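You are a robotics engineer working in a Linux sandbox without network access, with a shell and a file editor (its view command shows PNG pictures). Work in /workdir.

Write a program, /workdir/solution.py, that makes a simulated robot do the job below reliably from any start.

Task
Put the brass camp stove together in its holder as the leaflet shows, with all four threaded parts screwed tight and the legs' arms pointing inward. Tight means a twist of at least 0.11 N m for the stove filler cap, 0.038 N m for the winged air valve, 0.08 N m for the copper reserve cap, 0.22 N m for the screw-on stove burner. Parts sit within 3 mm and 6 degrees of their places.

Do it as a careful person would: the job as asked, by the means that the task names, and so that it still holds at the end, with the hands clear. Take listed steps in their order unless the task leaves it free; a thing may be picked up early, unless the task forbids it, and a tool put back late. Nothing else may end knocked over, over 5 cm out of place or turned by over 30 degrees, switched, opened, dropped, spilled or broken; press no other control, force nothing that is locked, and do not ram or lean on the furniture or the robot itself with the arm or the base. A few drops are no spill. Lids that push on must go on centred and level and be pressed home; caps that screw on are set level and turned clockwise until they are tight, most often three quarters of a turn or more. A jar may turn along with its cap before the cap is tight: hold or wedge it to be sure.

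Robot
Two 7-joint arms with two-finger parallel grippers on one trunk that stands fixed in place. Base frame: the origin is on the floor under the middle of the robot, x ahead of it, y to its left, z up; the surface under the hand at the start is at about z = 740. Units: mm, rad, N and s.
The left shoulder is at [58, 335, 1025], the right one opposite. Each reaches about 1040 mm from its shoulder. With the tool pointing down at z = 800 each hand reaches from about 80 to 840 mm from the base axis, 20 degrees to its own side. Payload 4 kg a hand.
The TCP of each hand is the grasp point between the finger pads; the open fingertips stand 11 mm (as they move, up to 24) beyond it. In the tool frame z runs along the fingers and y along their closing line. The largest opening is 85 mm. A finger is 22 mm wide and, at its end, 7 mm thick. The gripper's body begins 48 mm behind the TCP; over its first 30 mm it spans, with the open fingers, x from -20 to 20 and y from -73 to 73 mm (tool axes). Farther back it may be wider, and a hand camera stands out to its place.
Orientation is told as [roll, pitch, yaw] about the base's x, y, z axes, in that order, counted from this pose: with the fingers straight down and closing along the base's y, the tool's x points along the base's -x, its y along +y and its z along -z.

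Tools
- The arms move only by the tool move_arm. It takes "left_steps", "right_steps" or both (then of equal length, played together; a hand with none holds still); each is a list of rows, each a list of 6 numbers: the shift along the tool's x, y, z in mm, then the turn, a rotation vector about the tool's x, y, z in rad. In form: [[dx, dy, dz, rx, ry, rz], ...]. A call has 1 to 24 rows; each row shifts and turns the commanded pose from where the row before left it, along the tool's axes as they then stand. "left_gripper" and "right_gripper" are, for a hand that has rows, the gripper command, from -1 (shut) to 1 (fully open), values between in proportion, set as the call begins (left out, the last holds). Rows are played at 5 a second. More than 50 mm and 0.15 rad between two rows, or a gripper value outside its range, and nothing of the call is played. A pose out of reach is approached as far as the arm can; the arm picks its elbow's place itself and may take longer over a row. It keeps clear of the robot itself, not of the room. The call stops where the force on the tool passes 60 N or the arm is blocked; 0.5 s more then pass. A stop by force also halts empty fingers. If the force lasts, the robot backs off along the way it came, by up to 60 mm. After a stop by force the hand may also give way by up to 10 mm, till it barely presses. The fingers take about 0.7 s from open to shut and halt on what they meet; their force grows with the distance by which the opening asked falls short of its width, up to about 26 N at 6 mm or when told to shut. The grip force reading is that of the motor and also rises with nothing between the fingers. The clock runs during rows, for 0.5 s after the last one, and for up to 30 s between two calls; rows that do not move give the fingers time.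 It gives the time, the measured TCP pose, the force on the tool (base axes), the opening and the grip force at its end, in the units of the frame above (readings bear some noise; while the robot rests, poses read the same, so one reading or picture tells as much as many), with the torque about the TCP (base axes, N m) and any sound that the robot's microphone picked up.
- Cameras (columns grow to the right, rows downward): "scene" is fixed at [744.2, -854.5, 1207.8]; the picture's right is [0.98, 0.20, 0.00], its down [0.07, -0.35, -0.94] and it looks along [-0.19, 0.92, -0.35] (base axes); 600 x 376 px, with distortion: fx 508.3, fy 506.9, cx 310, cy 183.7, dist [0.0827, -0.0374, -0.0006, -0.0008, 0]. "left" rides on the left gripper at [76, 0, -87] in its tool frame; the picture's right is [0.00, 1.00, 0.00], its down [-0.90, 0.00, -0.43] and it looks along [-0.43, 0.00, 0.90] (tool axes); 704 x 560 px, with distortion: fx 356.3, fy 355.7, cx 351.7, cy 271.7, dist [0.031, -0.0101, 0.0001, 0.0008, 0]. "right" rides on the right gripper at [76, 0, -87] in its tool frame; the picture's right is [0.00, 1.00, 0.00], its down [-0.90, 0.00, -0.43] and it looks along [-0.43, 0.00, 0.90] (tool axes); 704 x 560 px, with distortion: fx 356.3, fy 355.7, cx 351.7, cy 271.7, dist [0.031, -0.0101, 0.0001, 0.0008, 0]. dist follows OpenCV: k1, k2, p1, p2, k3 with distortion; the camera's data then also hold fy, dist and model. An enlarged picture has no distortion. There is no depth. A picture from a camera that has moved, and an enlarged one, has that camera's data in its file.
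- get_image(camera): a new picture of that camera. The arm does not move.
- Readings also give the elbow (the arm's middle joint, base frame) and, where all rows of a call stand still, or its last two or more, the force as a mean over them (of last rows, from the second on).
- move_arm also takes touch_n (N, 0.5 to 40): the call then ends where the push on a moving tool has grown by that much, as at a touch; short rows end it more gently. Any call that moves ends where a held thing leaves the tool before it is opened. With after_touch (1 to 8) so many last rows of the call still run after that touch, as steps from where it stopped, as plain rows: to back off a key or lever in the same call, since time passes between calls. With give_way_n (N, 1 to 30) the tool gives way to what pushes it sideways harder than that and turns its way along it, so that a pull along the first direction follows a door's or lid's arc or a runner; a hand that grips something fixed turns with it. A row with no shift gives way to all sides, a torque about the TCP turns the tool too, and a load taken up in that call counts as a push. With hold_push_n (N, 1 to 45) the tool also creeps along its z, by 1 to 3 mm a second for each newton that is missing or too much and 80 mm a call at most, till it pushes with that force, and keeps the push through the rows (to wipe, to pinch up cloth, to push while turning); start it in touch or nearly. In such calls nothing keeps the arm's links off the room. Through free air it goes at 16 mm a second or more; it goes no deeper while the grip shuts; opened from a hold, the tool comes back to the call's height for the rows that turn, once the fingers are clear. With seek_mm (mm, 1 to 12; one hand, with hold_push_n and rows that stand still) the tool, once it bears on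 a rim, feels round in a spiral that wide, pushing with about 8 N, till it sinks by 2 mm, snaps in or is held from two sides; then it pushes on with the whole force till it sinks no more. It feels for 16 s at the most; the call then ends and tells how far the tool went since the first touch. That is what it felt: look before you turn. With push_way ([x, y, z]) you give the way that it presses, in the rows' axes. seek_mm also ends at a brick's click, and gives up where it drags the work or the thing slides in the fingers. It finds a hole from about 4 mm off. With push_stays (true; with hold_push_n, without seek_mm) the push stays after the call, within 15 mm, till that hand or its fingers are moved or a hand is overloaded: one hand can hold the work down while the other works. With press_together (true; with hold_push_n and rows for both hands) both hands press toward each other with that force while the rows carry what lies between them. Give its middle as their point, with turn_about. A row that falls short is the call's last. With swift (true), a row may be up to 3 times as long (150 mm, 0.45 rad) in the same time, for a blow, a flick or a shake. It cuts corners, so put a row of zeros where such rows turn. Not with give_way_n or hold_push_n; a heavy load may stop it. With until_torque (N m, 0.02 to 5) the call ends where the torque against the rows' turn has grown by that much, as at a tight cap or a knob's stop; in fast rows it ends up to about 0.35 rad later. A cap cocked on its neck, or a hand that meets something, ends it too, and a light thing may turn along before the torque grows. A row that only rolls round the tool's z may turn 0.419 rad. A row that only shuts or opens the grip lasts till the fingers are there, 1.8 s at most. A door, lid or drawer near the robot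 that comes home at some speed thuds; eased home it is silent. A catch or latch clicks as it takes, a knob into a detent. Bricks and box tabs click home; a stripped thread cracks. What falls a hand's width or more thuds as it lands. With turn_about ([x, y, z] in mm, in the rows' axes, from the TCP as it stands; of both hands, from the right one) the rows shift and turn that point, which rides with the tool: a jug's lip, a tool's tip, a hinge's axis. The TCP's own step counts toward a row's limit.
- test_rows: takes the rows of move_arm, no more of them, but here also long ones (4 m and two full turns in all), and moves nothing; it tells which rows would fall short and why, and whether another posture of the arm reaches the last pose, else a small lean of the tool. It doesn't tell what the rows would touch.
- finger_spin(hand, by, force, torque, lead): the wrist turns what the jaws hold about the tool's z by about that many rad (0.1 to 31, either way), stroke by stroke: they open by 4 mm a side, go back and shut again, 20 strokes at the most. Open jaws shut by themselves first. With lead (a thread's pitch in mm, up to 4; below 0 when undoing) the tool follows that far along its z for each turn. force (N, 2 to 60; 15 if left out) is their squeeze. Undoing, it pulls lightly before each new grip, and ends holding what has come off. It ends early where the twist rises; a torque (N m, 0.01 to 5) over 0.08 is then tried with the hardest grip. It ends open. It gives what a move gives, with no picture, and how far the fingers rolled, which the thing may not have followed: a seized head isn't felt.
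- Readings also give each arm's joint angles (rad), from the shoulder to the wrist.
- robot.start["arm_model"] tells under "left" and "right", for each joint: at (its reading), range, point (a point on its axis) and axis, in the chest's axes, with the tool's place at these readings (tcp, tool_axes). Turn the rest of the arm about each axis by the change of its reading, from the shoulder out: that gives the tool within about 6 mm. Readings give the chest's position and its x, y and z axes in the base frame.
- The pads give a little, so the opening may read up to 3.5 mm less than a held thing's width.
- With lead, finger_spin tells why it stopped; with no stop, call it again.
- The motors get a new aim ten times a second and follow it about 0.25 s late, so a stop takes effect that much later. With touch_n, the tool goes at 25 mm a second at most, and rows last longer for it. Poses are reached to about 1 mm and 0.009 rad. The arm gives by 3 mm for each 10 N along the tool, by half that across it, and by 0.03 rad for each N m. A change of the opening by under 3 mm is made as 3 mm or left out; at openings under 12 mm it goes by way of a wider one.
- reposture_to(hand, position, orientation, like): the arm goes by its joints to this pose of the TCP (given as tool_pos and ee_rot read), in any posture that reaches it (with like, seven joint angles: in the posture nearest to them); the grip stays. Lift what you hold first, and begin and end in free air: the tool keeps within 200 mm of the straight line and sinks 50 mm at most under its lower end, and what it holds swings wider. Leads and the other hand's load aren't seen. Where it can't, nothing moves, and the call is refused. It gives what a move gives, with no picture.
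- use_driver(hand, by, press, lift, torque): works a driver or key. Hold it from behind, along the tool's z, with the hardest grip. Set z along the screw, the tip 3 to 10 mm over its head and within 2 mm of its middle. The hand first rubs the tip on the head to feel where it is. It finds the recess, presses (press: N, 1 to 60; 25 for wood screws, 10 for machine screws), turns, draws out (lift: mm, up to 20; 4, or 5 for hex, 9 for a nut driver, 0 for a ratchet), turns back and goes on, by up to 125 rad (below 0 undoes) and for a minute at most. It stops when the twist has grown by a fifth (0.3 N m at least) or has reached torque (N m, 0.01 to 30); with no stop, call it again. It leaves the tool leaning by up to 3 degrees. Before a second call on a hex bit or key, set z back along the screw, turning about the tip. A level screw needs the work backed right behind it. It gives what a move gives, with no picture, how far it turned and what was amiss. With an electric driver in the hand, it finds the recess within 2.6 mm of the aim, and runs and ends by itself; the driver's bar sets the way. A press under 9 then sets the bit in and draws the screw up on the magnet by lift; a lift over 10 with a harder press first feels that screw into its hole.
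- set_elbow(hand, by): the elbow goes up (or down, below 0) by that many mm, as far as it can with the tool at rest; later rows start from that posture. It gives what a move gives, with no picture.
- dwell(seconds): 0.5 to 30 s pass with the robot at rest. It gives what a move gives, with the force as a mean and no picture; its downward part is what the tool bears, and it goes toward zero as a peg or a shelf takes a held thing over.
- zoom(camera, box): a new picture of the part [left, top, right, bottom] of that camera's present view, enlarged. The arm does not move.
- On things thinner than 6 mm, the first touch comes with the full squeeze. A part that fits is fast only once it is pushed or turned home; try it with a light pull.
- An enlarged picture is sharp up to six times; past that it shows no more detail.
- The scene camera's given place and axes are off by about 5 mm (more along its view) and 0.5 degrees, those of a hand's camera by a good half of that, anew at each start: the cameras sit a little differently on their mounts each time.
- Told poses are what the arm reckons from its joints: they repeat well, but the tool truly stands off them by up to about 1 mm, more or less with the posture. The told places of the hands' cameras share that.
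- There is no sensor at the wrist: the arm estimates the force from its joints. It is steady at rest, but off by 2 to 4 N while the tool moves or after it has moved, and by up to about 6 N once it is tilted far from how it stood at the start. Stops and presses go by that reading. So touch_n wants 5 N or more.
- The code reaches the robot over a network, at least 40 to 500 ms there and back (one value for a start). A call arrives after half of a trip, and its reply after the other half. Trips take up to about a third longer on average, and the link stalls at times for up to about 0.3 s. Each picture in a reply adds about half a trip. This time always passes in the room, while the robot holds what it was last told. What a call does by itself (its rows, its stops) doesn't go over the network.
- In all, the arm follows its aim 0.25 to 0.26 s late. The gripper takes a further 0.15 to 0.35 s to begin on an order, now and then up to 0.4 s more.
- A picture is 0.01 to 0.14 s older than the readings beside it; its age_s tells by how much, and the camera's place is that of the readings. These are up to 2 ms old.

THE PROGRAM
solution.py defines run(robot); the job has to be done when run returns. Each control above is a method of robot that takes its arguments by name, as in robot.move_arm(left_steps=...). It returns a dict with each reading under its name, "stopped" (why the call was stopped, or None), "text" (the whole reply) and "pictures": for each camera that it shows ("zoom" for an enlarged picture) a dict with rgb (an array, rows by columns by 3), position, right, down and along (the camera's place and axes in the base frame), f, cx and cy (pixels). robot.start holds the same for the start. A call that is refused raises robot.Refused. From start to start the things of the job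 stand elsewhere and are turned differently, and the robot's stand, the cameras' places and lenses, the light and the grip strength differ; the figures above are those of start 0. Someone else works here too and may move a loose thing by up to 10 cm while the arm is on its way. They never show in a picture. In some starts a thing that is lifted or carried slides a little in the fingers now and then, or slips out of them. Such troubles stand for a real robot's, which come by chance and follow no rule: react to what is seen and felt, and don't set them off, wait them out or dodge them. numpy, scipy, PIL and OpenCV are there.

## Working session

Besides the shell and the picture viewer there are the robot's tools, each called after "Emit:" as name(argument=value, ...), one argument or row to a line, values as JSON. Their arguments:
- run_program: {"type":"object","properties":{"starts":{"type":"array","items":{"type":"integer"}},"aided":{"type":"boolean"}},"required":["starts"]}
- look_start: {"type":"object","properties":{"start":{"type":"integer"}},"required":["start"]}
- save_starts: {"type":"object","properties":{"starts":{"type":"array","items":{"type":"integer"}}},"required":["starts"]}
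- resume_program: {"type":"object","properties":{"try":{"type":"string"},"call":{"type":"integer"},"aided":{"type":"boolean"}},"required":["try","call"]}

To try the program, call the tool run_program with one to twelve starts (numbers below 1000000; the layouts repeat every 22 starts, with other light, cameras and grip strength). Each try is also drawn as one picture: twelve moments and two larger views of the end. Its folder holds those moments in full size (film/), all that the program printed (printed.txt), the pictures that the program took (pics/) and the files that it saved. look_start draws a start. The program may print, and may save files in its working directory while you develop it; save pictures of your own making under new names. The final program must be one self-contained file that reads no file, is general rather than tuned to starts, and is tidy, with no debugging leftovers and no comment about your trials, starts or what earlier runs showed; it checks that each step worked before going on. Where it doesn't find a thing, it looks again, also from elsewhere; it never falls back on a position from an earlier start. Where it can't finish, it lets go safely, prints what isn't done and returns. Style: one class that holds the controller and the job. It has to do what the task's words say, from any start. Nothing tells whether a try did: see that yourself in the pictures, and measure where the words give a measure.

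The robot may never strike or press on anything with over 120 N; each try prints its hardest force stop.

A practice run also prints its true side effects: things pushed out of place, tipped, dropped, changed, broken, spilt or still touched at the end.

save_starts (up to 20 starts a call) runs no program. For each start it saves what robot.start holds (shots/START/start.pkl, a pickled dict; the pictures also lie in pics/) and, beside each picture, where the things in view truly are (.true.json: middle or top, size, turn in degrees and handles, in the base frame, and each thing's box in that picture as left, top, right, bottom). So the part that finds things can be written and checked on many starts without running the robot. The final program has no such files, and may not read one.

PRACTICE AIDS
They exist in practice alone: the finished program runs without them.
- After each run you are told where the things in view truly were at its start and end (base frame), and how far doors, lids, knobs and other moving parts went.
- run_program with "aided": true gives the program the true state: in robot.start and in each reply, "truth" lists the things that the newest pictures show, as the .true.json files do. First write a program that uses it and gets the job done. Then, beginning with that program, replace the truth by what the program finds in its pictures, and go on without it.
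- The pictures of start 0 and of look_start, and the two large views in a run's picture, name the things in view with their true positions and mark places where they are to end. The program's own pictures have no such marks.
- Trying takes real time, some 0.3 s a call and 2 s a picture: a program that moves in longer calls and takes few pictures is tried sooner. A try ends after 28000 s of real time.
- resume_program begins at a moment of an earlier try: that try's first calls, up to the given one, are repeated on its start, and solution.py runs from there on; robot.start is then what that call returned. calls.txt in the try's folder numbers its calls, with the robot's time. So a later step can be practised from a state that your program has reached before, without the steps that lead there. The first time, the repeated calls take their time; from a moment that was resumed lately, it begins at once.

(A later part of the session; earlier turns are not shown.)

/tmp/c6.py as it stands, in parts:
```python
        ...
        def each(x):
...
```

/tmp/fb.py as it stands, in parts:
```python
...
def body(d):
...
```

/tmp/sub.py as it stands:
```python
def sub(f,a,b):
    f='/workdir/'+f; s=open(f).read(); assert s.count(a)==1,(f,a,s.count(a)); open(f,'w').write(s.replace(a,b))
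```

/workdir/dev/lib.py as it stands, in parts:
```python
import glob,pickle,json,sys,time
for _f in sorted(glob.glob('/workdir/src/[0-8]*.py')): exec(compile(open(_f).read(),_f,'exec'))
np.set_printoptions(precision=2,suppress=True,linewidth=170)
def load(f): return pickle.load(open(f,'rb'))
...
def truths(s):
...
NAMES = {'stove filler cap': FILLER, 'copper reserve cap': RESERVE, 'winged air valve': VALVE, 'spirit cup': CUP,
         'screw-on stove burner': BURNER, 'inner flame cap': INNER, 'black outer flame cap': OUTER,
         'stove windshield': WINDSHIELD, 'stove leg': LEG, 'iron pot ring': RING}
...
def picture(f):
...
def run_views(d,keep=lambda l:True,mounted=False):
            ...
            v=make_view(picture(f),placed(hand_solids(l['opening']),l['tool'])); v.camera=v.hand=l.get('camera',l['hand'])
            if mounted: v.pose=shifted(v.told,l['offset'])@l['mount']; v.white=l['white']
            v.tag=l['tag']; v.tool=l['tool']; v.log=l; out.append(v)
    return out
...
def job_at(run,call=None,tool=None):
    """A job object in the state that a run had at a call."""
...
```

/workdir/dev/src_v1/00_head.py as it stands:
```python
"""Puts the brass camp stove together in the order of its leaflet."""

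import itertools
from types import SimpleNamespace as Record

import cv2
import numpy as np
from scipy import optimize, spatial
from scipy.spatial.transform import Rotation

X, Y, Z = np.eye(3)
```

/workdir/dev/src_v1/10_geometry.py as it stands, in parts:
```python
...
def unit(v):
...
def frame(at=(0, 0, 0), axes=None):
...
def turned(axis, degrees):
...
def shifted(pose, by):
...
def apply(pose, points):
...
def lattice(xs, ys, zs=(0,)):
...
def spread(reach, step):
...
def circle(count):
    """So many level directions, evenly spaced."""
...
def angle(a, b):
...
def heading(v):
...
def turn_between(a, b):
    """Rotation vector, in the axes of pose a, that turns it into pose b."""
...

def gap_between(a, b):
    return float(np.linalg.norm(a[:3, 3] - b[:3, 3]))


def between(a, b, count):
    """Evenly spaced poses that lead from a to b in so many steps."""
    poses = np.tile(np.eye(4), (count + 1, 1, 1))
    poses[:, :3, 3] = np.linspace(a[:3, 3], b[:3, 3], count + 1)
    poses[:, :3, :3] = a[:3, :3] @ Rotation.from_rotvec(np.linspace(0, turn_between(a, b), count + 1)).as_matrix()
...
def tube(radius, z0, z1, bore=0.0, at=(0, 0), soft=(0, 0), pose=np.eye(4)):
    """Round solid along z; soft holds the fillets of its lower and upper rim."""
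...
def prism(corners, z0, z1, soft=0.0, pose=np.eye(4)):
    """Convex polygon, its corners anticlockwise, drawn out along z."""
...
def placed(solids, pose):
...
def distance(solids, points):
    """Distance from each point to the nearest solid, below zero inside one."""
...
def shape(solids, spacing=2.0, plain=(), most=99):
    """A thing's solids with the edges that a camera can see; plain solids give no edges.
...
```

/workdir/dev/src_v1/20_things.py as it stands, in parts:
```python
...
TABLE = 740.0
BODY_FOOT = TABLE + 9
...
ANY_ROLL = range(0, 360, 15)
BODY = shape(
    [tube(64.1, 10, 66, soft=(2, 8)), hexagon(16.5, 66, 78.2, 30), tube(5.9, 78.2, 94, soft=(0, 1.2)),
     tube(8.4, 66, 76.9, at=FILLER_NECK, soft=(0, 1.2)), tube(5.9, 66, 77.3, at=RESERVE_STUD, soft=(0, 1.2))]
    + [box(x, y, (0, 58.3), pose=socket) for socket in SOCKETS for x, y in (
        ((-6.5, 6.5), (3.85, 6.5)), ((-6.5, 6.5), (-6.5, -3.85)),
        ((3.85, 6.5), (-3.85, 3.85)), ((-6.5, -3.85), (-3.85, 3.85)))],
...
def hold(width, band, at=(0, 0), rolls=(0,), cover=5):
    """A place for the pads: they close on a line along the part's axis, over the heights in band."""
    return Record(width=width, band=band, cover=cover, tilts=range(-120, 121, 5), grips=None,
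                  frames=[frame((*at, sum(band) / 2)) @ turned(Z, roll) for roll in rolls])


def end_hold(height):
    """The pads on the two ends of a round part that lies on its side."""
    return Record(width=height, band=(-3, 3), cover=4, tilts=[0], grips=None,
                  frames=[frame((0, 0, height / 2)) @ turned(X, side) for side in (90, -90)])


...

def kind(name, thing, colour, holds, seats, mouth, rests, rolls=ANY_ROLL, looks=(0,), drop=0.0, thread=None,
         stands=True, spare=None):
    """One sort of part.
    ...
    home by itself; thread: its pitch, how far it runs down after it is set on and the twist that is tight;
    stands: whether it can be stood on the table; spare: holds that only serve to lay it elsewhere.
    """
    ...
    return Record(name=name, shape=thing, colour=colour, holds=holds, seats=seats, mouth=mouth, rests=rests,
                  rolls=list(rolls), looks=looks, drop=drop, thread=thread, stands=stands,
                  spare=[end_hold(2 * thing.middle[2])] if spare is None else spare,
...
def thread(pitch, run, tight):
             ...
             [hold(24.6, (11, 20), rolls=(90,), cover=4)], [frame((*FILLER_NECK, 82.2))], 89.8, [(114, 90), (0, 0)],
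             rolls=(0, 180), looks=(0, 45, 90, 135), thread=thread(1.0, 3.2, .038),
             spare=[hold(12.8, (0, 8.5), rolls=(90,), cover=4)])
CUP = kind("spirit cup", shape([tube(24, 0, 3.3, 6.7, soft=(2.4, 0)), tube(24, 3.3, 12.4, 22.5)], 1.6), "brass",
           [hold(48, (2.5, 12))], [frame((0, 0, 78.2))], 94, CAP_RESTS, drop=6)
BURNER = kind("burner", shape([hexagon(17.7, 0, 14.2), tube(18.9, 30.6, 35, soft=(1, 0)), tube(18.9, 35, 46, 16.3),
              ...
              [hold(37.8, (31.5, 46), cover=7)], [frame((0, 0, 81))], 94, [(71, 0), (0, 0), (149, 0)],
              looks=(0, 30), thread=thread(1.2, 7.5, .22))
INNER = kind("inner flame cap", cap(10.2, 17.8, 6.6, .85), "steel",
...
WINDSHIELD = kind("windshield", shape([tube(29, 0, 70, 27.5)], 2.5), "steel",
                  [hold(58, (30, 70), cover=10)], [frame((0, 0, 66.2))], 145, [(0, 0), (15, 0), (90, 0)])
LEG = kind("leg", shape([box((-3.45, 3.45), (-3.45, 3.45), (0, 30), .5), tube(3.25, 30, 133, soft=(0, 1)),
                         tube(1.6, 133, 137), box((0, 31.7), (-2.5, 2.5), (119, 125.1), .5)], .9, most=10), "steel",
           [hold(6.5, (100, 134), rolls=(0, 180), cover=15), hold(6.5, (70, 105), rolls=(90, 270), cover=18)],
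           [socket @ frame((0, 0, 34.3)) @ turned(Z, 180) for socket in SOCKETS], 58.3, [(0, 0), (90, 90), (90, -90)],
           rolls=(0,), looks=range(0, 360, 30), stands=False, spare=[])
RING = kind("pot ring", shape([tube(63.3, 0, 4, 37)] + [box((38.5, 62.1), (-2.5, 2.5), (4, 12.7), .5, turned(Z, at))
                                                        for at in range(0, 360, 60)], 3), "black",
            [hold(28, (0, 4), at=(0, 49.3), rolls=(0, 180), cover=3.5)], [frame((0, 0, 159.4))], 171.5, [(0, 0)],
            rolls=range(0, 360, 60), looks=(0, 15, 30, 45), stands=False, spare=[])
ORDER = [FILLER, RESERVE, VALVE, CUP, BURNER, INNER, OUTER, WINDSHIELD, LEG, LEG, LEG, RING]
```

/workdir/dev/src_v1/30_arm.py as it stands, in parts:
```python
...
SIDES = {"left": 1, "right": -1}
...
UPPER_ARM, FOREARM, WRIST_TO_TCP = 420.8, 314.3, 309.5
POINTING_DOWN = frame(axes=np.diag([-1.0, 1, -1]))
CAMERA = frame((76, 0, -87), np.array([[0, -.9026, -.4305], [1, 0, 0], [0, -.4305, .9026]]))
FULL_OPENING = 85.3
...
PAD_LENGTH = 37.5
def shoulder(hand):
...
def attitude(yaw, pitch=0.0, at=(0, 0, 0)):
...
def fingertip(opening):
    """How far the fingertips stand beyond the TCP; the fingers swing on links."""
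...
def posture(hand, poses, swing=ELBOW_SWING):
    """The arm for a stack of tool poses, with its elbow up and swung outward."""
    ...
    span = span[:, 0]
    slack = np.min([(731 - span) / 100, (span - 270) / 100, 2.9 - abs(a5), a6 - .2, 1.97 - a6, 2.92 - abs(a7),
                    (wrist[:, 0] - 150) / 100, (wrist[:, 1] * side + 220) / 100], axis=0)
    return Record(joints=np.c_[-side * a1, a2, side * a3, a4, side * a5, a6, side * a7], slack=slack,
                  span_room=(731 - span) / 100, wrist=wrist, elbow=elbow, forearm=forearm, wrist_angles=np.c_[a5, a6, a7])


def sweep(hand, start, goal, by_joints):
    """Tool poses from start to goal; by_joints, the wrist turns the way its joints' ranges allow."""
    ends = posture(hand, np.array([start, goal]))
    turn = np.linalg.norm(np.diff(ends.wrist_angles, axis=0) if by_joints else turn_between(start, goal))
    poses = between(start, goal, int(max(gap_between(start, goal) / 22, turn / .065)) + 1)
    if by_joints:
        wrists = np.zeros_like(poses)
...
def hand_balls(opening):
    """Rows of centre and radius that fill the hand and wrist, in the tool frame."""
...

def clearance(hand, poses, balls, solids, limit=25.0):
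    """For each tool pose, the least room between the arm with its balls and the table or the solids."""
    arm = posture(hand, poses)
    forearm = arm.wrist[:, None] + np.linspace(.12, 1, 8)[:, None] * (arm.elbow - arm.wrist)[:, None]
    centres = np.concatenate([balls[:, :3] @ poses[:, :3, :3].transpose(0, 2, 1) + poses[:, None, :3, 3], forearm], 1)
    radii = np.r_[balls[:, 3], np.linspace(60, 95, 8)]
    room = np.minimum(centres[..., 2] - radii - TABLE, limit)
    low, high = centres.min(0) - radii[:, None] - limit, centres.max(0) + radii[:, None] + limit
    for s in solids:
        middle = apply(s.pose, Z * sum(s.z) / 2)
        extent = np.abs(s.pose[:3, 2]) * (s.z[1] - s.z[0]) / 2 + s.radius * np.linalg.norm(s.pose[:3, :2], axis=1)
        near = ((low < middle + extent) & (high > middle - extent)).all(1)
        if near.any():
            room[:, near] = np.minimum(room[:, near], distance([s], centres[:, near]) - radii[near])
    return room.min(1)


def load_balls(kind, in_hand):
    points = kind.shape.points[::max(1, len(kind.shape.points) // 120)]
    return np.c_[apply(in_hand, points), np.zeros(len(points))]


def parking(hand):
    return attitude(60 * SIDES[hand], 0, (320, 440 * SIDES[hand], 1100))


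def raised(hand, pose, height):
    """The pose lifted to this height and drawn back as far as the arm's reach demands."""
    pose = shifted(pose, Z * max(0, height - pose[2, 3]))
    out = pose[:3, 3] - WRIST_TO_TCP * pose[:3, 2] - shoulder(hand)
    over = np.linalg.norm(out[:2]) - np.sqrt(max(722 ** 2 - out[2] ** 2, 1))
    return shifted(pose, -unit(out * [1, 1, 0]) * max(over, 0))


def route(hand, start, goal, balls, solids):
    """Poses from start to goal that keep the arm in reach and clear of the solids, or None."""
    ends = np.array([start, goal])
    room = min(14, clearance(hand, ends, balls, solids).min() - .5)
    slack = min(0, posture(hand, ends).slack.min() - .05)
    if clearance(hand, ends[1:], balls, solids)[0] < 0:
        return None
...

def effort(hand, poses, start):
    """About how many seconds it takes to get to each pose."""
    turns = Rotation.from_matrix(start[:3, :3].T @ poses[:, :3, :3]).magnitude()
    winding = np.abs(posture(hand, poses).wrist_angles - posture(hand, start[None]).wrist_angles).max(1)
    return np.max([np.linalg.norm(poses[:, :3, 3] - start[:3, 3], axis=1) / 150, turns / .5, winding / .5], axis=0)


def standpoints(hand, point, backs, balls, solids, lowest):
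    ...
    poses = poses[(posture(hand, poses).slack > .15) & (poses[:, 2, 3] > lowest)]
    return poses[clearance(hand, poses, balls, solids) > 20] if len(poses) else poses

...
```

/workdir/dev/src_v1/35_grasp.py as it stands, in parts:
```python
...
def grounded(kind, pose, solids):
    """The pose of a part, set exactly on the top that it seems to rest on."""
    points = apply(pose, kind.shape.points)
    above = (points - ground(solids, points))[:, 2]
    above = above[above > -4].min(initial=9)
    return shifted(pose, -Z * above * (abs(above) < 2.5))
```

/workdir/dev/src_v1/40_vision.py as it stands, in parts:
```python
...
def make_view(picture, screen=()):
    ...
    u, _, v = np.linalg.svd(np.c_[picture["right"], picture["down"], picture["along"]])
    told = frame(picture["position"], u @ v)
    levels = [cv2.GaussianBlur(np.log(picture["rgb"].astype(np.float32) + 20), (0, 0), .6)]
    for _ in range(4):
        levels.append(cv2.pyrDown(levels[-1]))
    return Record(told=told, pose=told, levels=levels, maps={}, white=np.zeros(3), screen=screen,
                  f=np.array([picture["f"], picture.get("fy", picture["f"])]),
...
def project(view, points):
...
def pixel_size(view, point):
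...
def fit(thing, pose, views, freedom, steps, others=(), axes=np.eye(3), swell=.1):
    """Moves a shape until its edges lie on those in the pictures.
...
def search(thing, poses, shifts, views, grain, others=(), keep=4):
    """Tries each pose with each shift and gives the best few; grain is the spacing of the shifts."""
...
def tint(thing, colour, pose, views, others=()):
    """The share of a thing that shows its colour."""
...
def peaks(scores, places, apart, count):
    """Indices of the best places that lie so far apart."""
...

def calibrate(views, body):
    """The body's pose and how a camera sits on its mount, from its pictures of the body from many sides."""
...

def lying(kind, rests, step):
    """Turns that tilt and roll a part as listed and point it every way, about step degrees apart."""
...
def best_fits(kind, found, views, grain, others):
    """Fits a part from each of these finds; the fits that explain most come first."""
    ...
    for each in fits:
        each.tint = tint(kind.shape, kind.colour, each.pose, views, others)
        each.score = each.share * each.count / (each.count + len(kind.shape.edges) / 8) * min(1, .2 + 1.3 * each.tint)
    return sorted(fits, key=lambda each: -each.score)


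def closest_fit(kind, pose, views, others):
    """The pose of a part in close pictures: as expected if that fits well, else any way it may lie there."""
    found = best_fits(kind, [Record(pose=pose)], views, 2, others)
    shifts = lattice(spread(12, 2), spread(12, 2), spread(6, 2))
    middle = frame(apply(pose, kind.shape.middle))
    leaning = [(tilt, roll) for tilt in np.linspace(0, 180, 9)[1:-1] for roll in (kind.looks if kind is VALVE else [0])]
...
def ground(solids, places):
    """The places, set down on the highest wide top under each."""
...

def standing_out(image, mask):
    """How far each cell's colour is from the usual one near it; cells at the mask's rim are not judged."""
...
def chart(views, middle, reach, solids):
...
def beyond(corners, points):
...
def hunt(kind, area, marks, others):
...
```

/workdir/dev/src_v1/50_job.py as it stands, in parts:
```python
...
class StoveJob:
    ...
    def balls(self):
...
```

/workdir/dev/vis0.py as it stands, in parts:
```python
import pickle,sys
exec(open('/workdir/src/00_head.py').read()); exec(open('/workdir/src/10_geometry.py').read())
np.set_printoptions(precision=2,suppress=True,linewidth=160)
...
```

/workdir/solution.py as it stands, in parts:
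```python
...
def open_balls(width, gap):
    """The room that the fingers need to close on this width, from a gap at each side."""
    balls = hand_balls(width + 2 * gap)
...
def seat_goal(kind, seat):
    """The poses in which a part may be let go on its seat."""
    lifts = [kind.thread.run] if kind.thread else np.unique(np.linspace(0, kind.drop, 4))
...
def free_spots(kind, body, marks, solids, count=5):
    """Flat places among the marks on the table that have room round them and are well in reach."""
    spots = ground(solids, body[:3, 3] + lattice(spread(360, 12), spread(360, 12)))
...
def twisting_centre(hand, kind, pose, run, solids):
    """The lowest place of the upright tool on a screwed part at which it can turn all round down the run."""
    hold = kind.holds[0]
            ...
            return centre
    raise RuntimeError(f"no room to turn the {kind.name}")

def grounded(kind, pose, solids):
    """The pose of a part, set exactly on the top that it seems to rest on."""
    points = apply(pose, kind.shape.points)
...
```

```bash
cd /workdir; cat > /tmp/p1.py <<'E'
exec(open('/tmp/sub.py').read())
sub('src/00_head.py','from scipy import optimize, spatial\n','from scipy import optimize, sparse, spatial\nfrom scipy.sparse import csgraph\n')
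sub('src/10_geometry.py','''def gap_between(a, b):
    return float(np.linalg.norm(a[:3, 3] - b[:3, 3]))
''','''def gap_between(a, b):
    return np.linalg.norm(a[..., :3, 3] - b[..., :3, 3], axis=-1)


def turn_size(a, b):
    """The angle between poses, in rad."""
    return np.arccos(np.clip(((a[..., :3, :3] * b[..., :3, :3]).sum((-2, -1)) - 1) / 2, -1, 1))
''')
f='src/30_arm.py'
sub(f,'''    slack = np.min([(731 - span) / 100, (span - 270) / 100, 2.9 - abs(a5), a6 - .2, 1.97 - a6, 2.92 - abs(a7),
                    (wrist[:, 0] - 150) / 100, (wrist[:, 1] * side + 220) / 100], axis=0)
    return Record(joints=np.c_[-side * a1, a2, side * a3, a4, side * a5, a6, side * a7], slack=slack,
                  span_room=(731 - span) / 100, wrist=wrist, elbow=elbow, forearm=forearm, wrist_angles=np.c_[a5, a6, a7])
''','''    forward = (upper * unit(out * [1, 1, 0])).sum(1)
    slack = np.min([(731 - span) / 100, (span - 270) / 100, 2.9 - abs(a5), a6 - .2, 1.97 - a6, 2.92 - abs(a7),
                    4 * (forward - .12), (wrist[:, 0] - 150) / 100, (wrist[:, 1] * side + 220) / 100], axis=0)
    return Record(joints=np.c_[-side * a1, a2, side * a3, a4, side * a5, a6, side * a7], slack=slack, wrist=wrist,
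                  span_room=(731 - span) / 100, elbow=elbow, forearm=forearm, wrist_angles=np.c_[a5, a6, a7])
''')
sub(f,'''    turn = np.linalg.norm(np.diff(ends.wrist_angles, axis=0) if by_joints else turn_between(start, goal))
    poses = between(start, goal, int(max(gap_between(start, goal) / 22, turn / .065)) + 1)
''','''    turn = np.linalg.norm(np.diff(ends.wrist_angles, axis=0)) if by_joints else turn_size(start, goal)
    poses = between(start, goal, int(max(gap_between(start, goal) / 12, turn / .068)) + 1)
''')
s=open('/workdir/'+f).read()
a=s.index('def clearance('); b=s.index('def effort(')
s=s[:a]+'''def clearance(hand, poses, balls, solids, limit=25.0):
    """For each tool pose, the least room between the arm with its balls and the table or the solids."""
    arm = posture(hand, poses)
    forearm = arm.wrist[:, None] + np.linspace(.12, 1, 8)[:, None] * (arm.elbow - arm.wrist)[:, None]
    centres = np.concatenate([balls[:, :3] @ poses[:, :3, :3].transpose(0, 2, 1) + poses[:, None, :3, 3], forearm], 1)
    radii = np.r_[balls[:, 3], np.linspace(60, 95, 8)]
    room = np.minimum((centres[..., 2] - radii).min(1, initial=1e4) - TABLE, limit)
    groups = np.arange(0, len(radii), 12)
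    low = np.minimum.reduceat(centres - radii[:, None], groups, 1)
    high = np.maximum.reduceat(centres + radii[:, None], groups, 1)
    for s in solids:
        middle = apply(s.pose, Z * sum(s.z) / 2)
        extent = np.abs(s.pose[:3, 2]) * (s.z[1] - s.z[0]) / 2 + s.radius * np.linalg.norm(s.pose[:3, :2], axis=1)
        apart = np.maximum(low - (middle + extent), middle - extent - high).max(2)
        pose, group = np.nonzero(apart < room[:, None])
        if len(pose):
            ball = np.minimum(groups[group, None] + np.arange(12), len(radii) - 1)
            np.minimum.at(room, pose, (distance([s], centres[pose[:, None], ball]) - radii[ball]).min(1))
    return room


def load_balls(kind, in_hand):
    points = kind.shape.points[::max(1, len(kind.shape.points) // 120)]
    return np.c_[apply(in_hand, points), np.zeros(len(points))]


def parking(hand):
    return attitude(60 * SIDES[hand], 0, (420, 500 * SIDES[hand], 1060))


def raised(hand, poses, lift):
    """The poses lifted by so much and drawn back as far as the arm's reach demands."""
    out = poses[..., :3, 3] - WRIST_TO_TCP * poses[..., :3, 2] - shoulder(hand)
    span = np.maximum(np.linalg.norm(out, axis=-1), 722)
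    over = np.linalg.norm(out[..., :2], axis=-1) - np.sqrt(np.maximum(span ** 2 - (out[..., 2] + lift) ** 2, 1))
    poses = poses.copy()
    poses[..., :3, 3] += Z * lift - unit(out * [1, 1, 0]) * np.maximum(over, 0)[..., None]
    return poses


def stride(a, b):
    """About how far the hand's parts move between poses."""
    return np.maximum(gap_between(a, b), 175 * turn_size(a, b))


def lifted_way(hand, line, balls, solids, loaded):
    """The best way along a line of tool poses that rises above it where there is more room, or None.

    A load is carried low and slowly, so that it comes to no harm if it slips.
    """
    lifts = np.arange(0, max(1100 - line[:, 2, 3].min(), 30), 12)
    poses = np.concatenate([raised(hand, line, lift) for lift in lifts])
    index = np.arange(len(poses)).reshape(len(lifts), -1)
    here, there = index[0, [0, -1]]
    arm, room = posture(hand, poses), clearance(hand, poses, balls, solids, 60)
    needed = np.minimum(*(room[end] - .5 + .15 * stride(poses, poses[end]) for end in (here, there)))
    good = (room > np.minimum(needed, 14)) & (arm.slack > min(0, arm.slack[[here, there]].min() - .05))
    toll = 1 + ((22 if loaded else 35) / np.maximum(room, 3)) ** 3 + loaded * (poses[:, 2, 3] - TABLE) / 100
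    a, b = np.hstack([(one.ravel(), other.ravel()) for one, other in (
        (index[:, :-1], index[:, 1:]), (index[:-1], index[1:]),
        (index[:-1, :-1], index[1:, 1:]), (index[1:, :-1], index[:-1, 1:]))])
    joined = good[a] & good[b] & (abs(arm.wrist_angles[a] - arm.wrist_angles[b]).max(1) < .25)
    a, b = a[joined], b[joined]
    graph = sparse.csr_matrix(((stride(poses[a], poses[b]) + .1) * (toll[a] + toll[b]), (a, b)), (len(poses),) * 2)
    onward = csgraph.dijkstra(graph, False, there, return_predecessors=True)[1]
    way = [poses[here]]
    while here != there:
        if onward[here] < 0:
            return None
        ahead = poses[onward[here]]
        if gap_between(way[-1], ahead) > np.clip(.8 * room[here], 17.5, 25 if loaded else 48) \\
                or turn_size(way[-1], ahead) > .145:
            way.append(poses[here])
        here = onward[here]
    return [*way[1:], poses[there]]


def route(hand, start, goal, balls, solids, loaded):
    """Poses from start to goal that keep the arm in reach and clear of the solids, or None."""
    if clearance(hand, goal[None], balls, solids)[0] < 0:
        return None
    back = frame((0, 0, -70))
    middle = (start + goal)[:3, 3] / 2
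    detours = [[], [start @ back, goal @ back]]
    detours += [[start @ back, attitude(yaw, 0, at), goal @ back]
                for at in (middle, (520, 80 * SIDES[hand], middle[2])) for yaw in (0, 90, 270, 180)]
    for detour, by_joints in itertools.product(detours, (False, True)):
        stops = [start, *detour, goal]
        line = np.concatenate([sweep(hand, a, b, by_joints) for a, b in zip(stops, stops[1:])])
        if abs(np.diff(posture(hand, line).wrist_angles, axis=0)).max() < 1:
            way = lifted_way(hand, line, balls, solids, loaded)
            if way:
                return way
    return None


'''+s[b:]
open('/workdir/'+f,'w').write(s)
sub(f,'''    turns = Rotation.from_matrix(start[:3, :3].T @ poses[:, :3, :3]).magnitude()
    winding = np.abs(posture(hand, poses).wrist_angles - posture(hand, start[None]).wrist_angles).max(1)
    return np.max([np.linalg.norm(poses[:, :3, 3] - start[:3, 3], axis=1) / 150, turns / .5, winding / .5], axis=0)
''','''    winding = abs(posture(hand, poses).wrist_angles - posture(hand, start[None]).wrist_angles).max(1)
    return np.max([gap_between(start, poses) / 150, turn_size(start, poses) / .5, winding / .5], axis=0)
''')
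sub(f,'''    return poses[clearance(hand, poses, balls, solids) > 20] if len(poses) else poses''','''    return poses[clearance(hand, poses, balls, solids) > 20]''')
E
python3 /tmp/p1.py; cat > /tmp/e2.py <<'E'
exec(open('/workdir/dev/lib.py').read())
old={}
for f in sorted(glob.glob('/workdir/dev/src_v1/[0-8]*.py')): exec(open(f).read(),old)
job=job_at('024_start9',800); S=job.obstacles(); rng=np.random.default_rng(0)
P=np.array([frame(job.body[:3,3]+rng.uniform((-200,-200,20),(200,200,300)))@turned(Z,rng.uniform(0,360))@turned(Y,rng.uniform(0,50))@attitude(rng.uniform(0,360)) for _ in range(1000)])
B=hand_balls(40); print(len(B),len(S))
for lim in (5,25,60):
    t=time.time(); a=clearance('left',P,B,S,lim); t1=time.time(); b=old['clearance']('left',P,B,S,lim); print(lim,t1-t,time.time()-t1,abs(a-b)[b>0].max(),((a>0)!=(b>0)).sum())
print(clearance('left',P[:0],B,S))
for h in SIDES:
    L=[parking(h)]+[attitude(0,p,(x,10+160*SIDES[h],1060)) for x,p in ((540,-28),(420,12),(560,0),(700,-18))]
    print(posture(h,np.array(L)).slack, posture(h,np.array(L)).joints[0])
E
python3 /tmp/e2.py
```

```text
207 76
5 0.1271984577178955 0.969865083694458 0.0 0
25 0.1364305019378662 1.0035574436187744 0.5325803768406132 0
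60 0.14843368530273438 1.1117188930511475 8.227960243578465 0
[]
[0.45 0.31 0.35 0.27 0.24] [-1.09  0.3  -0.87  1.57  0.23  1.39  2.29]
[0.45 0.38 0.38 0.3  0.27] [-1.09  0.3  -0.87  1.57  0.23  1.39  2.29]
```

```bash
cd /workdir; cat > /tmp/p2.py <<'E'
exec(open('/tmp/sub.py').read())
f='src/40_vision.py'
sub(f,'''    told = frame(picture["position"], u @ v)
''','')
sub(f,'''Record(told=told, pose=told, levels''','''Record(pose=frame(picture["position"], u @ v), levels''')
s=open('/workdir/'+f).read()
a=s.index('def calibrate('); b=s.index('def lying(')
s=s[:a]+'''def mount_by_fingers(views, mount):
    """A hand camera's pose in the tool frame, as far as its pictures of the fully open fingers tell."""
    half, tip = FULL_OPENING / 2, fingertip(FULL_OPENING)
    side = [(11, tip - PAD_LENGTH), *((8 + 3 * x, tip - 3 + 3 * z) for x, z, _ in circle(12)[:4])]
    side += [(-x, z) for x, z in reversed(side)]
    fingers = shape([prism(side, at, at + 7, pose=turned(X, 90)) for at in (half, -half - 7)], 1)
    views = [Record(**{**vars(view), "pose": mount, "screen": ()}) for view in views]
    found = search(fingers, [np.eye(4)], lattice(spread(12, 1.5), spread(12, 1.5), spread(18, 3)) @ mount[:3, :3].T,
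                   views, 1.5)[0]
    return np.linalg.inv(fit(fingers, found.pose, views, (3, 3, 5, .4, .4, .4), (1.5, 1, .6, .4, .3, .3)).pose) @ mount


def calibrate(views, body, by_fingers):
    """The body's pose and a hand camera's pose in the tool frame, from its pictures of the body from many sides."""
    marks, tips = lattice((-60, 60), (-60, 60), (50, 90)), lattice([0], (-45, 45))
    fits = [fit(BODY, body, [view], (6, 6, 6, 1, 1, 2), (2.5, 1.8, 1.2, .8, .5, .4, .3)) for view in views]
    seen = [project(view, apply(found.pose, marks)) for view, found in zip(views, fits)]

    def unpack(x):
        mount = CAMERA @ frame(x[4:7], Rotation.from_rotvec(x[7:] / 500).as_matrix())
        for view in views:
            view.pose = view.carrier @ mount
        return frame((*body[:2, 3] + x[1:3], BODY_FOOT + x[3]), body[:3, :3]) @ turned(Z, x[0]), mount

    def misses(x):
        pose, mount = unpack(x)
        points = apply(pose, marks)
        off_tips = (apply(np.linalg.inv(mount), tips) - apply(np.linalg.inv(by_fingers), tips)) * [3, 3, 1.2]
        off_body = [(project(view, points) - uv).ravel() * pixel_size(view, points[0]) * found.share
                    for view, found, uv in zip(views, fits, seen)]
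        return np.concatenate([x[3:] / [2, 6, 6, 6, 3, 3, 3], off_tips.ravel(), *off_body])

    return unpack(optimize.least_squares(misses, np.zeros(10), loss="soft_l1", f_scale=.5).x)


'''+s[b:]
open('/workdir/'+f,'w').write(s)
sub(f,'''        each.tint = tint(kind.shape, kind.colour, each.pose, views, others)
        each.score = each.share * each.count / (each.count + len(kind.shape.edges) / 8) * min(1, .2 + 1.3 * each.tint)
''','''        each.tint = tint(kind.shape, kind.colour, each.pose, views, others)
        each.score = each.share * each.count / (each.count + len(kind.shape.edges) / 8) * min(1, .2 + 1.3 * each.tint)
        each.score *= max(1 - 2 * (heights(kind, each.pose, others) < -.5 - grain).mean(), .4)
''')
sub(f,'''    found = best_fits(kind, [Record(pose=pose)], views, 2, others)
    shifts = lattice(spread(12, 2), spread(12, 2), spread(6, 2))
''','''    pose = shifted(pose, Z * max(-np.percentile(heights(kind, pose, others), 10), 0))
    found = best_fits(kind, [Record(pose=pose)], views, 2, others)
    shifts = lattice(spread(12, 2), spread(12, 2), spread(6, 2))
''')
sub(f,'''def standing_out(''','''def heights(kind, pose, solids):
    """How high the points of a part lie over the tops under them."""
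    points = apply(pose, kind.shape.points)
    return (points - ground(solids, points))[:, 2]


def standing_out(''')
sub('src/35_grasp.py','''    points = apply(pose, kind.shape.points)
    above = (points - ground(solids, points))[:, 2]
''','''    above = heights(kind, pose, solids)
''')
E
python3 /tmp/p2.py
python3 - <<'E'
exec(open('/tmp/sub.py').read())
sub('dev/lib.py',"            if mounted: v.pose=shifted(v.told,l['offset'])@l['mount']; v.white=l['white']\n","            v.told=v.pose; v.carrier=shifted(l['tool'],-l['offset']) if v.camera!='scene' else np.eye(4)\n            if mounted: v.pose=shifted(v.told if abs(l['mount'][:3,3]).max()<60 else v.carrier,l['offset'])@l['mount']; v.white=l['white']\n")
E
cat > /tmp/e3.py <<'E'
exec(open('/workdir/dev/lib.py').read())
E0=CUP.shape.edges.copy(); E1=np.vstack([E0,[(*(22.5*out+3.3*Z),*-out,*Z,0) for out in circle(88)]])
for s in (2,3,4,5,6,7,8,9,11,12,13,14):
    d=f'/workdir/runs/024_start{s}'; S=load(d+'/states.pkl'); c0=min(S); job=job_at(f'024_start{s}',c0)
    T=[t for t in truths(s) if t['name']=='spirit cup']
    V=run_views(d,lambda l:l['tag']=='over' and l['camera']!='scene')
    for v in V: v.pose=shifted(v.told,job.offsets[v.camera])@job.mounts[v.camera]; v.white=job.whites[v.camera]
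    V=[v for v in V if v.f[0]>430]
    fix=[x for x in job.fixtures if x.z[1]<800]+placed(BODY.solids,job.body)
    area=chart(V,job.body[:3,3],470,fix)
    print(s,[(t['centre'],t['tilt']) for t in T])
    calls=sorted(S); U=[]
    for a,b in zip(calls,calls[1:]):
        U=run_views(d,lambda l:a<l['call']<=b and l['tag']=='spirit cup' and l['camera']!='scene' and not l['held'],True)[:2]
        if U: P=S[a]['parts'][3]['pose']; break
    for E in (E0,E1):
        CUP.shape.edges=E
        F=hunt(CUP,area,job.marks,fix); o=[(apply(f.pose,CUP.shape.middle).round(),round(angle(f.pose[:3,2],Z)),round(f.promise,2)) for f in F[:2]]
        if U: g=closest_fit(CUP,P,U,fix); o+=['close',g.pose[:3,3].round(1),round(angle(g.pose[:3,2],Z)),round(g.score,2),g.sure]
        print('   ',*o,flush=True)
E
timeout 570 python3 /tmp/e3.py
```

```text
2 [([670.0, 67.0, 746.0], 0)]
    (array([671.,  67., 744.]), 1, np.float64(0.59)) (array([ 789., -239.,  761.]), 136, np.float64(0.13))
    (array([671.,  67., 744.]), 1, np.float64(0.58)) (array([ 789., -239.,  761.]), 136, np.float64(0.12))
3 [([641.0, 184.0, 746.0], 0)]
    (array([723.,  26., 775.]), 101, np.float64(0.24)) (array([636., 183., 756.]), 116, np.float64(0.23))
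    (array([640., 183., 744.]), 13, np.float64(0.38)) (array([723.,  26., 775.]), 101, np.float64(0.24))
4 [([485.0, 147.0, 758.0], 0)]
    (array([485., 148., 760.]), 2, np.float64(0.49)) (array([ 900., -166.,  764.]), 76, np.float64(0.31))
    (array([485., 148., 760.]), 1, np.float64(0.48)) (array([ 900., -166.,  764.]), 76, np.float64(0.3))
5 [([404.0, 226.0, 758.0], 0)]
    (array([404., 226., 757.]), 1, np.float64(0.45)) (array([563.,   8., 761.]), 91, np.float64(0.2)) close [404.5 225.8 751.9] 0 0.78 True
    (array([404., 226., 757.]), 2, np.float64(0.46)) (array([562.,  24., 761.]), 98, np.float64(0.21)) close [404.6 225.8 752.1] 1 0.76 True
6 [([430.0, 1.0, 746.0], 0)]
    (array([432.,   1., 746.]), 1, np.float64(0.61)) (array([529.,  35., 775.]), 92, np.float64(0.24)) close [529.2  30.5 764.9] 38 0.23 False
    (array([432.,   1., 746.]), 1, np.float64(0.59)) (array([529.,  33., 761.]), 92, np.float64(0.21)) close [529.5  30.7 765.4] 36 0.21 False
7 [([586.0, -17.0, 746.0], 0)]
    (array([587., -17., 744.]), 2, np.float64(0.48)) (array([ 625., -138.,  763.]), 89, np.float64(0.25))
    (array([587., -17., 744.]), 3, np.float64(0.46)) (array([ 625., -138.,  764.]), 93, np.float64(0.25))
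8 [([428.0, 168.0, 758.0], 0)]
    (array([428., 169., 756.]), 7, np.float64(0.29)) (array([537.,  33., 763.]), 91, np.float64(0.13)) close [427.9 167.9 752.2] 0 0.73 True
    (array([427., 169., 758.]), 2, np.float64(0.49)) (array([537.,  33., 763.]), 91, np.float64(0.13)) close [427.9 167.9 752.4] 1 0.68 True
9 [([441.0, 25.0, 746.0], 0)]
    (array([441.,  25., 745.]), 1, np.float64(0.54)) (array([583., -56., 762.]), 91, np.float64(0.26)) close [440.3  25.2 739.1] 0 0.69 True
    (array([441.,  25., 746.]), 1, np.float64(0.52)) (array([583., -57., 762.]), 96, np.float64(0.23)) close [440.3  25.2 739.3] 1 0.65 True
11 [([473.0, 99.0, 758.0], 0)]
    (array([ 954., -190.,  750.]), 11, np.float64(0.25)) (array([ 609., -291.,  782.]), 74, np.float64(0.1)) close [472.   98.5 751.7] 1 0.75 True
    (array([ 950., -187.,  757.]), 6, np.float64(0.24)) (array([ 609., -291.,  782.]), 74, np.float64(0.09)) close [472.   98.5 751.9] 1 0.74 True
12 [([456.0, -78.0, 746.0], 0)]
    (array([456., -78., 744.]), 2, np.float64(0.46)) (array([ 547., -127.,  756.]), 144, np.float64(0.28)) close [455.6 -76.7 738. ] 1 0.48 False
    (array([456., -78., 744.]), 1, np.float64(0.45)) (array([ 547., -127.,  756.]), 144, np.float64(0.27)) close [455.5 -76.9 738.2] 1 0.45 False
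13 [([381.0, 134.0, 758.0], 0)]
    (array([834., -95., 765.]), 76, np.float64(0.31)) (array([379., 134., 756.]), 1, np.float64(0.27)) close [379.4 132.9 751.9] 1 0.78 True
    (array([379., 134., 756.]), 2, np.float64(0.32)) (array([834., -95., 765.]), 76, np.float64(0.3)) close [379.3 133.  752. ] 1 0.74 True
14 [([439.0, -160.0, 746.0], 0)]
    (array([ 439., -161.,  745.]), 1, np.float64(0.64)) (array([ 580., -308.,  769.]), 94, np.float64(0.26))
    (array([ 439., -161.,  745.]), 1, np.float64(0.63)) (array([ 580., -308.,  769.]), 94, np.float64(0.25))
```

```bash
cd /workdir; cat > src/35_grasp.py <<'E'


# ---------------------------------------------------------------- choosing grasps

BACK = frame((0, 0, -45))


def grips(kind, hold):
    """Tool poses in a part's frame that put the pads on this hold, with their tilts and how poorly they hold.

    Those that point the same way form a family, for which the best of them stands as leader.
    """
    tip, tools, rows, leaders = fingertip(hold.width), [], [], []
    offsets = lattice(spread(12, 3), [0], np.arange(-8.0, 32) - tip)
    line = np.outer(np.arange(*hold.band, .5) + .25 - np.mean(hold.band), Z)
    pads = lattice(spread(11, 2.2), np.array([-1, 1]) * (hold.width / 2 + 1.5), tip - np.arange(0, PAD_LENGTH, 2.5))
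    room = np.vstack([pads, lattice(spread(18, 3), spread(30, 5), [-44])])
    for tilt in hold.tilts:
        lean = turned(Y, tilt) @ POINTING_DOWN
        x, _, z = (line @ lean[:3, :3] - offsets[:, None]).T
        inside = np.min([11 - abs(x), tip - z, z - tip + PAD_LENGTH], axis=0)
        cover, firm = (np.clip(inside / margin, 0, 1).sum(0) / 2 for margin in (1.5, 4))
        good = np.flatnonzero(cover >= hold.cover)
        good = good[distance(kind.shape.solids, apply(hold.frames[0] @ lean, room + offsets[good, None])).min(1) > .9]
        poor = 6 * hold.cover / firm[good] + abs(offsets[good, 0]) / 5 + (offsets[good, 2] + tip + 8) / 12
        for at in hold.frames if len(good) else []:
            tools += [at @ lean @ frame(offset) for offset in offsets[good]]
            rows += [(abs(tilt), cost, len(leaders)) for cost in poor]
            leaders.append(tools[poor.argmin() - len(good)])
    tilts, costs, family = np.transpose(rows)
    return Record(tools=np.array(tools), tilts=tilts, costs=costs, family=family.astype(int), leaders=np.array(leaders))


def open_balls(width, gap):
    """The room that the fingers need to close on this width, from a gap at each side."""
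    balls = hand_balls(width + 2 * gap)
    balls[:, 2] += fingertip(width) - fingertip(width + 2 * gap)
    balls[balls[:, 3] >= 10, 3] += 3
    return balls


def approach_slack(hand, tools, rise):
    """How well the arm reaches each tool pose, from behind and from above."""
    return np.min([posture(hand, poses).slack for poses in (tools, tools @ BACK, shifted(tools, Z * rise))], axis=0)


def arm_costs(arm, site, tools, solids):
    """For each grip on each pose of a site: the cost of the hand's lean and of the arm's reach and room."""
    up = site.poses[:, 2] @ tools
    lean = np.degrees(np.arccos(np.clip(-up[..., 2], -1, 1)))
    table = np.where((lean < site.lean) & (abs(up[..., 1]) < .45), (lean / 28) ** 3 + 30 * abs(up[..., 1]), np.inf)
    row, column = np.nonzero(np.isfinite(table))
    poses, balls = site.poses[column] @ tools[row], hand_balls(30)
    slack = approach_slack(arm.hand, poses, site.rise)
    room = clearance(arm.hand, poses, balls[balls[:, 3] > 20], solids, 20)
    costs = .4 / (np.maximum(slack, 0) + .05) + (20 - room) / 4 + effort(arm.hand, poses, arm.start) / 3
    for failed in arm.failures:
        costs += 30 * np.exp(-(stride(poses, failed) / 60) ** 2)
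    table[row, column] += np.where((slack > -.08) & (room > -8), costs, np.inf)
    return table + site.costs


def best_poses(hand, site, tools, table, budget, width, gap, solids):
    """For each grip: the cost and index of the site's best pose within the budget at which the fingers have room."""
    up = site.poses[:, 2] @ tools
    lowest = up[..., 3] + up[..., 2] * fingertip(width) - 11 * abs(up[..., 0]) - width / 2 * abs(up[..., 1])
    table = np.where(lowest > ground(solids, site.poses[:, :3, 3])[:, 2] + .7, table, np.inf)
    row, column = np.nonzero(table < np.minimum(budget - 2.8, np.sort(table)[:, :96][:, -1] + .01)[:, None])
    poses = site.poses[column] @ tools[row]
    index, balls = np.flatnonzero(approach_slack(hand, poses, site.rise) > .02), open_balls(width, gap)
    for moved, least in ((poses, .7), (poses @ BACK, 5), (shifted(poses, Z * site.rise), 2), (shifted(poses, Z * 4), 1.2)):
        room = clearance(hand, moved[index], balls, solids, 5)
        index, room = index[room >= least], room[room >= least]
    exact = np.full(table.shape, np.inf)
    exact[row[index], column[index]] = table[row[index], column[index]] + 14 / room
    return exact.min(1), exact.argmin(1)


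def choose_grasp(arm, kind, pose, goal, solids, limit):
    """The best way for an arm to take a part to one of the goal's poses, if one costs less than the limit."""
    best = None
    if len(kind.rolls) > 6:
        pose = pose @ turned(Z, heading(-pose[2]))
    pick = Record(poses=np.array([pose @ turned(Z, roll) for roll in kind.rolls]), costs=arm.extra, rise=30, lean=62)
    for hold in goal.holds:
        each = hold.grips = hold.grips or grips(kind, hold)
        take, leave = (arm_costs(arm, site, each.leaders, solids) for site in (pick, goal))
        for gap, penalty in ((6, 0), (3, 4)):
            costs = each.costs + penalty + goal.per_tilt * each.tilts
            least = leave.min(1)[each.family] + 2.8
            bound = costs + take.min(1)[each.family] + 2.8 + least
            order = np.argsort(bound)
            for rows in np.split(order, np.cumsum(np.minimum(2 * np.arange(1, len(order)), 64))):
                if not len(rows) or bound[rows[0]] >= limit:
                    break
                tools, family = each.tools[rows], each.family[rows]
                first, picks = best_poses(arm.hand, pick, tools, take[family], limit - costs[rows] - least[rows],
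                                          hold.width, gap, solids)
                if first.min() == np.inf:
                    continue
                second, places = best_poses(arm.hand, goal, tools, leave[family], limit - costs[rows] - first,
                                            hold.width, gap, solids)
                total = costs[rows] + first + second
                if total.min() < limit:
                    limit, at = total.min(), total.argmin()
                    best = Record(cost=limit, hand=arm.hand, width=hold.width, gap=gap, goal=goal,
                                  tool=pick.poses[picks[at]] @ tools[at], place=goal.poses[places[at]],
                                  end=goal.poses[places[at]] @ tools[at])
    return best


def plan_move(arms, kind, pose, goals, solids):
    """The best move of a part to one of the goals, each of which is listed with the most that it may cost."""
    best = None
    for (goal, most), arm in itertools.product(goals, arms):
        best = choose_grasp(arm, kind, pose, goal, solids, min(most, best.cost) if best else most) or best
    return best


def seat_goal(kind, seat):
    """The poses in which a part may be let go on its seat."""
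    lifts = [kind.thread.run] if kind.thread else np.unique(np.linspace(0, kind.drop, 4))
    rolls = ANY_ROLL if kind.thread else kind.rolls
    return Record(poses=np.array([seat @ frame((0, 0, lift)) @ turned(Z, roll) for lift in lifts for roll in rolls]),
                  costs=np.repeat(lifts, len(rolls)) / 2, rise=kind.mouth - kind.seats[0][2, 3] + 10 - lifts[0],
                  holds=kind.holds, lean=35 if kind.topples else 95, per_tilt=1.0, final=True)


def resting(kind, tilt, roll):
    """The pose of a part that is so tilted toward x and rolled, with its lowest point on the plane z = 0."""
    turn = turned(Y, tilt) @ turned(Z, roll) @ frame(-kind.shape.middle)
    return shifted(turn, -Z * apply(turn, kind.shape.points)[:, 2].min())


def aside_goal(arms, kind, spots, solids, detour):
    """The poses in which a part may be set down on the way; each costs what is then left to do.

    It is let go upright or so little tilted that it rights itself, or else as it can lie.
    """
    stands = [(kind.topples * share, 0, detour * (1 + risk)) for share, risk in ((0, 0), (.25, .15), (.5, .5), (.75, 1.5))]
    rests = [(tilt, tilt / 2 if tilt < 120 else 45, detour + (55 if tilt < 120 else 110)) for tilt, _ in kind.rests
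             if tilt > 45 or not kind.topples]
    bases = np.array([frame(spot) @ turned(Z, way) for spot in spots for way in range(0, 360, 20)])
    roll, poses, costs = max(roll for _, roll in kind.rests), [], []
    for tilt, next_lean, cost in (stands if kind.topples else []) + rests:
        tools = np.array([frame(Z * 20) @ turned(Y, next_lean) @ attitude(yaw) for yaw in (0, 180)])
        site = Record(poses=bases, costs=-(next_lean / 28) ** 3, rise=30, lean=90)
        onward = np.min([arm_costs(arm, site, tools, solids) for arm in arms], axis=(0, 1))
        for side in (roll, roll + 180) if tilt else [roll]:
            poses += list(bases @ resting(kind, tilt, side))
            costs += list(cost + np.minimum(onward, 50) + np.arange(len(bases)) // 18 / 2)
    return Record(poses=np.array(poses), costs=np.array(costs), rise=25, holds=kind.holds + kind.spare, lean=62,
                  per_tilt=0.0, final=False)


def free_spots(kind, body, marks, solids, count=6):
    """Flat places among the marks on the table that have room round them and are well in reach."""
    spots = ground(solids, body[:3, 3] + lattice(spread(360, 12), spread(360, 12)))
    spots = spots[(beyond(marks, spots) < -12) & (distance(solids, spots + Z * 10) > 8)]
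    rim = circle(15)
    edge = ground(solids, (spots[:, None] + (kind.size + 3) * rim).reshape(-1, 3))[:, 2].reshape(len(spots), -1)
    spots = spots[(edge == spots[:, 2:]).all(1)]
    room = np.array([(distance(solids, spots[:, None] + (kind.size + out) * rim + Z * (10 + out / 3)) > 7).mean(1)
                     for out in (-kind.size / 2, 4, 16, 30, 50, 80, 120)])
    above = shifted(attitude(0), Z * 70) + np.array([frame(spot) - np.eye(4) for spot in spots]).reshape(-1, 4, 4)
    reach = np.max([np.minimum(posture(hand, above).slack, .6) for hand in SIDES], axis=0)
    scores = 2 * room.sum(0) + 6 * reach - np.linalg.norm(spots - body[:3, 3], axis=1) / 200
    return spots[peaks(scores * (room[:2].min(0) == 1) * (reach > .1), spots, 55, count)]


def twisting_centre(hand, kind, pose, run, solids):
    """The lowest place of the upright tool on a screwed part at which it can turn all round down the run."""
    hold = kind.holds[0]
    for depth in np.arange(hold.band[0], hold.band[1] - hold.cover):
        centre = pose[:3, 3] + Z * (depth + fingertip(hold.width))
        tools = np.array([attitude(yaw, 0, centre - Z * run) for yaw in ANY_ROLL])
        if clearance(hand, tools, open_balls(hold.width, 5), solids).min() > 2:
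            return centre
    raise RuntimeError(f"no room to turn the {kind.name}")


def grounded(kind, pose, solids):
    """The pose of a part, set exactly on the top that it seems to rest on."""
    above = heights(kind, pose, solids)
    above = above[above > -4].min(initial=9)
    return shifted(pose, -Z * above * (abs(above) < 2.5))
E
cat > /tmp/p3.py <<'E'
exec(open('/tmp/sub.py').read())
f='src/20_things.py'
sub(f,'tilts=range(-120, 121, 5), grips=None,','tilts=range(-180, 180, 5), grips=None,')
sub(f,'frames=[frame((0, 0, height / 2)) @ turned(X, side) for side in (90, -90)])','frames=[frame((0, 0, height / 2)) @ turned(Z, 90) @ turned(X, side) for side in (90, -90)])')
sub(f,'''def kind(name''','''def dish(radius, bore, hole, floor, height):
    """A shallow cup with a hole, in which the edge between floor and wall shows too."""
    thing = shape([tube(radius, 0, floor, hole, soft=(2.4, 0)), tube(radius, floor, height, bore)], 1.6)
    thing.edges = np.vstack([thing.edges, [(*(bore * out + floor * Z), *-out, *Z, 0) for out in circle(88)]])
    return thing


def kind(name''')
sub(f,'''         stands=True, spare=None):''','''         topples=45, spare=None):''')
sub(f,'''    stands: whether it can be stood on the table; spare: holds that only serve to lay it elsewhere.''','''    topples: the tilt at which it falls over when stood on the table, 0 if it cannot be stood there;
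    spare: holds that only serve to set it down elsewhere.''')
sub(f,'thread=thread, stands=stands,','thread=thread, topples=topples,')
sub(f,'''thread=thread(1.0, 3.2, .038),
             spare=[hold(12.8, (0, 8.5), rolls=(90,), cover=4)])''','''thread=thread(1.0, 3.2, .038), topples=30,
             spare=[hold(12.8, (0, 8.5), rolls=(90,), cover=4), end_hold(20.5)])''')
sub(f,'''shape([tube(24, 0, 3.3, 6.7, soft=(2.4, 0)), tube(24, 3.3, 12.4, 22.5)], 1.6), "brass",
           [hold(48, (2.5, 12))], [frame((0, 0, 78.2))], 94, CAP_RESTS, drop=6)''','''dish(24, 22.5, 6.7, 3.3, 12.4), "brass", [hold(48, (2.5, 12))], [frame((0, 0, 78.2))], 94,
           CAP_RESTS, drop=6, topples=78)''')
sub(f,'''looks=(0, 30), thread=thread(1.2, 7.5, .22))''','''looks=(0, 30), thread=thread(1.2, 7.5, .22), topples=10, spare=[hold(19.5, (0, 14), cover=6)])''')
sub(f,'''[(0, 0), (15, 0), (90, 0)])
LEG''','''[(0, 0), (15, 0), (90, 0)],
                  topples=25)
LEG''')
sub(f,'looks=range(0, 360, 30), stands=False,','looks=range(0, 360, 30), topples=0,')
sub(f,'looks=(0, 15, 30, 45), stands=False,','looks=(0, 15, 30, 45), topples=0,')
sub(f,'cover=3.5)]','cover=2.4)]')
E
python3 /tmp/p3.py; python3 - <<'E'
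exec(open('/workdir/dev/lib.py').read())
for s in range(20):
    T=truths(s); o=[]
    for t in T:
        if t['name'] in NAMES and (t['tilt']>3): o.append((NAMES[t['name']].name,t['tilt'],t['yaw'],t['foot_top_z'][0]))
    print(s,len([t for t in T if t['name'] in NAMES]),o, sorted(set(t['name'] for t in T if t['name'] not in NAMES and 'stove' not in t['name'])))
E
head -c 1500 runs/024_start3/printed.txt
```

```text
0 12 [('inner flame cap', 90, -40.0, 738.0), ('outer flame cap', 89, -75.0, 733.0), ('air valve', 114, -3.0, 736.0), ('burner', 72, -78.0, 729.0)] []
1 12 [('outer flame cap', 90, 135.0, 735.0), ('air valve', 114, -84.0, 736.0), ('reserve cap', 90, -32.0, 738.0), ('burner', 71, 154.0, 725.0)] []
2 12 [('air valve', 114, 18.0, 736.0), ('burner', 45, -32.0, 730.0)] []
3 12 [('air valve', 114, -39.0, 748.0), ('burner', 63, -173.0, 738.0)] []
4 12 [('air valve', 114, 159.0, 736.0), ('burner', 71, 46.0, 725.0)] []
5 12 [('air valve', 103, 24.0, 736.0), ('burner', 71, 101.0, 725.0)] ['green t-shirt']
6 12 [('air valve', 114, 101.0, 736.0), ('burner', 109, -153.0, 737.0)] []
7 12 [('air valve', 114, -168.0, 736.0), ('burner', 71, 56.0, 725.0)] []
8 12 [('air valve', 114, 102.0, 748.0), ('burner', 72, 130.0, 731.0)] []
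9 12 [('air valve', 114, 72.0, 736.0), ('burner', 72, -148.0, 731.0)] []
10 12 [('air valve', 114, -107.0, 736.0), ('burner', 71, 96.0, 725.0)] []
11 12 [('windshield', 19, -143.0, 738.0), ('air valve', 114, 56.0, 736.0), ('burner', 71, 119.0, 725.0)] []
12 12 [('air valve', 114, 144.0, 736.0), ('burner', 71, -117.0, 725.0)] []
13 12 [('outer flame cap', 29, -36.0, 739.0), ('windshield', 13, 24.0, 739.0), ('air valve', 114, -75.0, 736.0), ('burner', 72, -177.0, 723.0)] []
14 12 [('air valve', 114, -23.0, 736.0), ('reserve cap', 90, -135.0, 738.0), ('burner', 71, 1.0, 725.0)] []
15 12 [('windshield', 18, -61.0, 738.0), ('air valve', 114, -130.0, 736.0), ('burner', 71, -165.0, 725.0)] []
16 12 [('outer flame cap', 29, -35.0, 738.0), ('air valve', 114, -33.0, 736.0), ('burner', 71, 166.0, 725.0)] []
17 12 [('air valve', 114, 31.0, 748.0), ('burner', 72, 54.0, 731.0)] []
18 12 [('air valve', 114, 70.0, 736.0), ('burner', 72, -103.0, 743.0)] []
19 12 [('air valve', 114, -43.0, 736.0), ('burner', 72, 100.0, 743.0)] []
Setback with the filler cap: it is no longer where it was.
Setback with the air valve: there is no way to take hold of it.
Setback with the air valve: there is no way to take hold of it.
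Setback with the air valve: there is no way to take hold of it.
Setback with the air valve: there is no way to take hold of it.
Setback with the air valve: there is no way to take hold of it.
Setback with the air valve: there is no way to take hold of it.
Setback with the air valve: there is no way to take hold of it.
Stopped: SETBACKS.
Not done: air valve, spirit cup, burner, inner flame cap, outer flame cap, windshield, leg, leg, leg, pot ring.
calls 393 real 1448 sim 749.9
```

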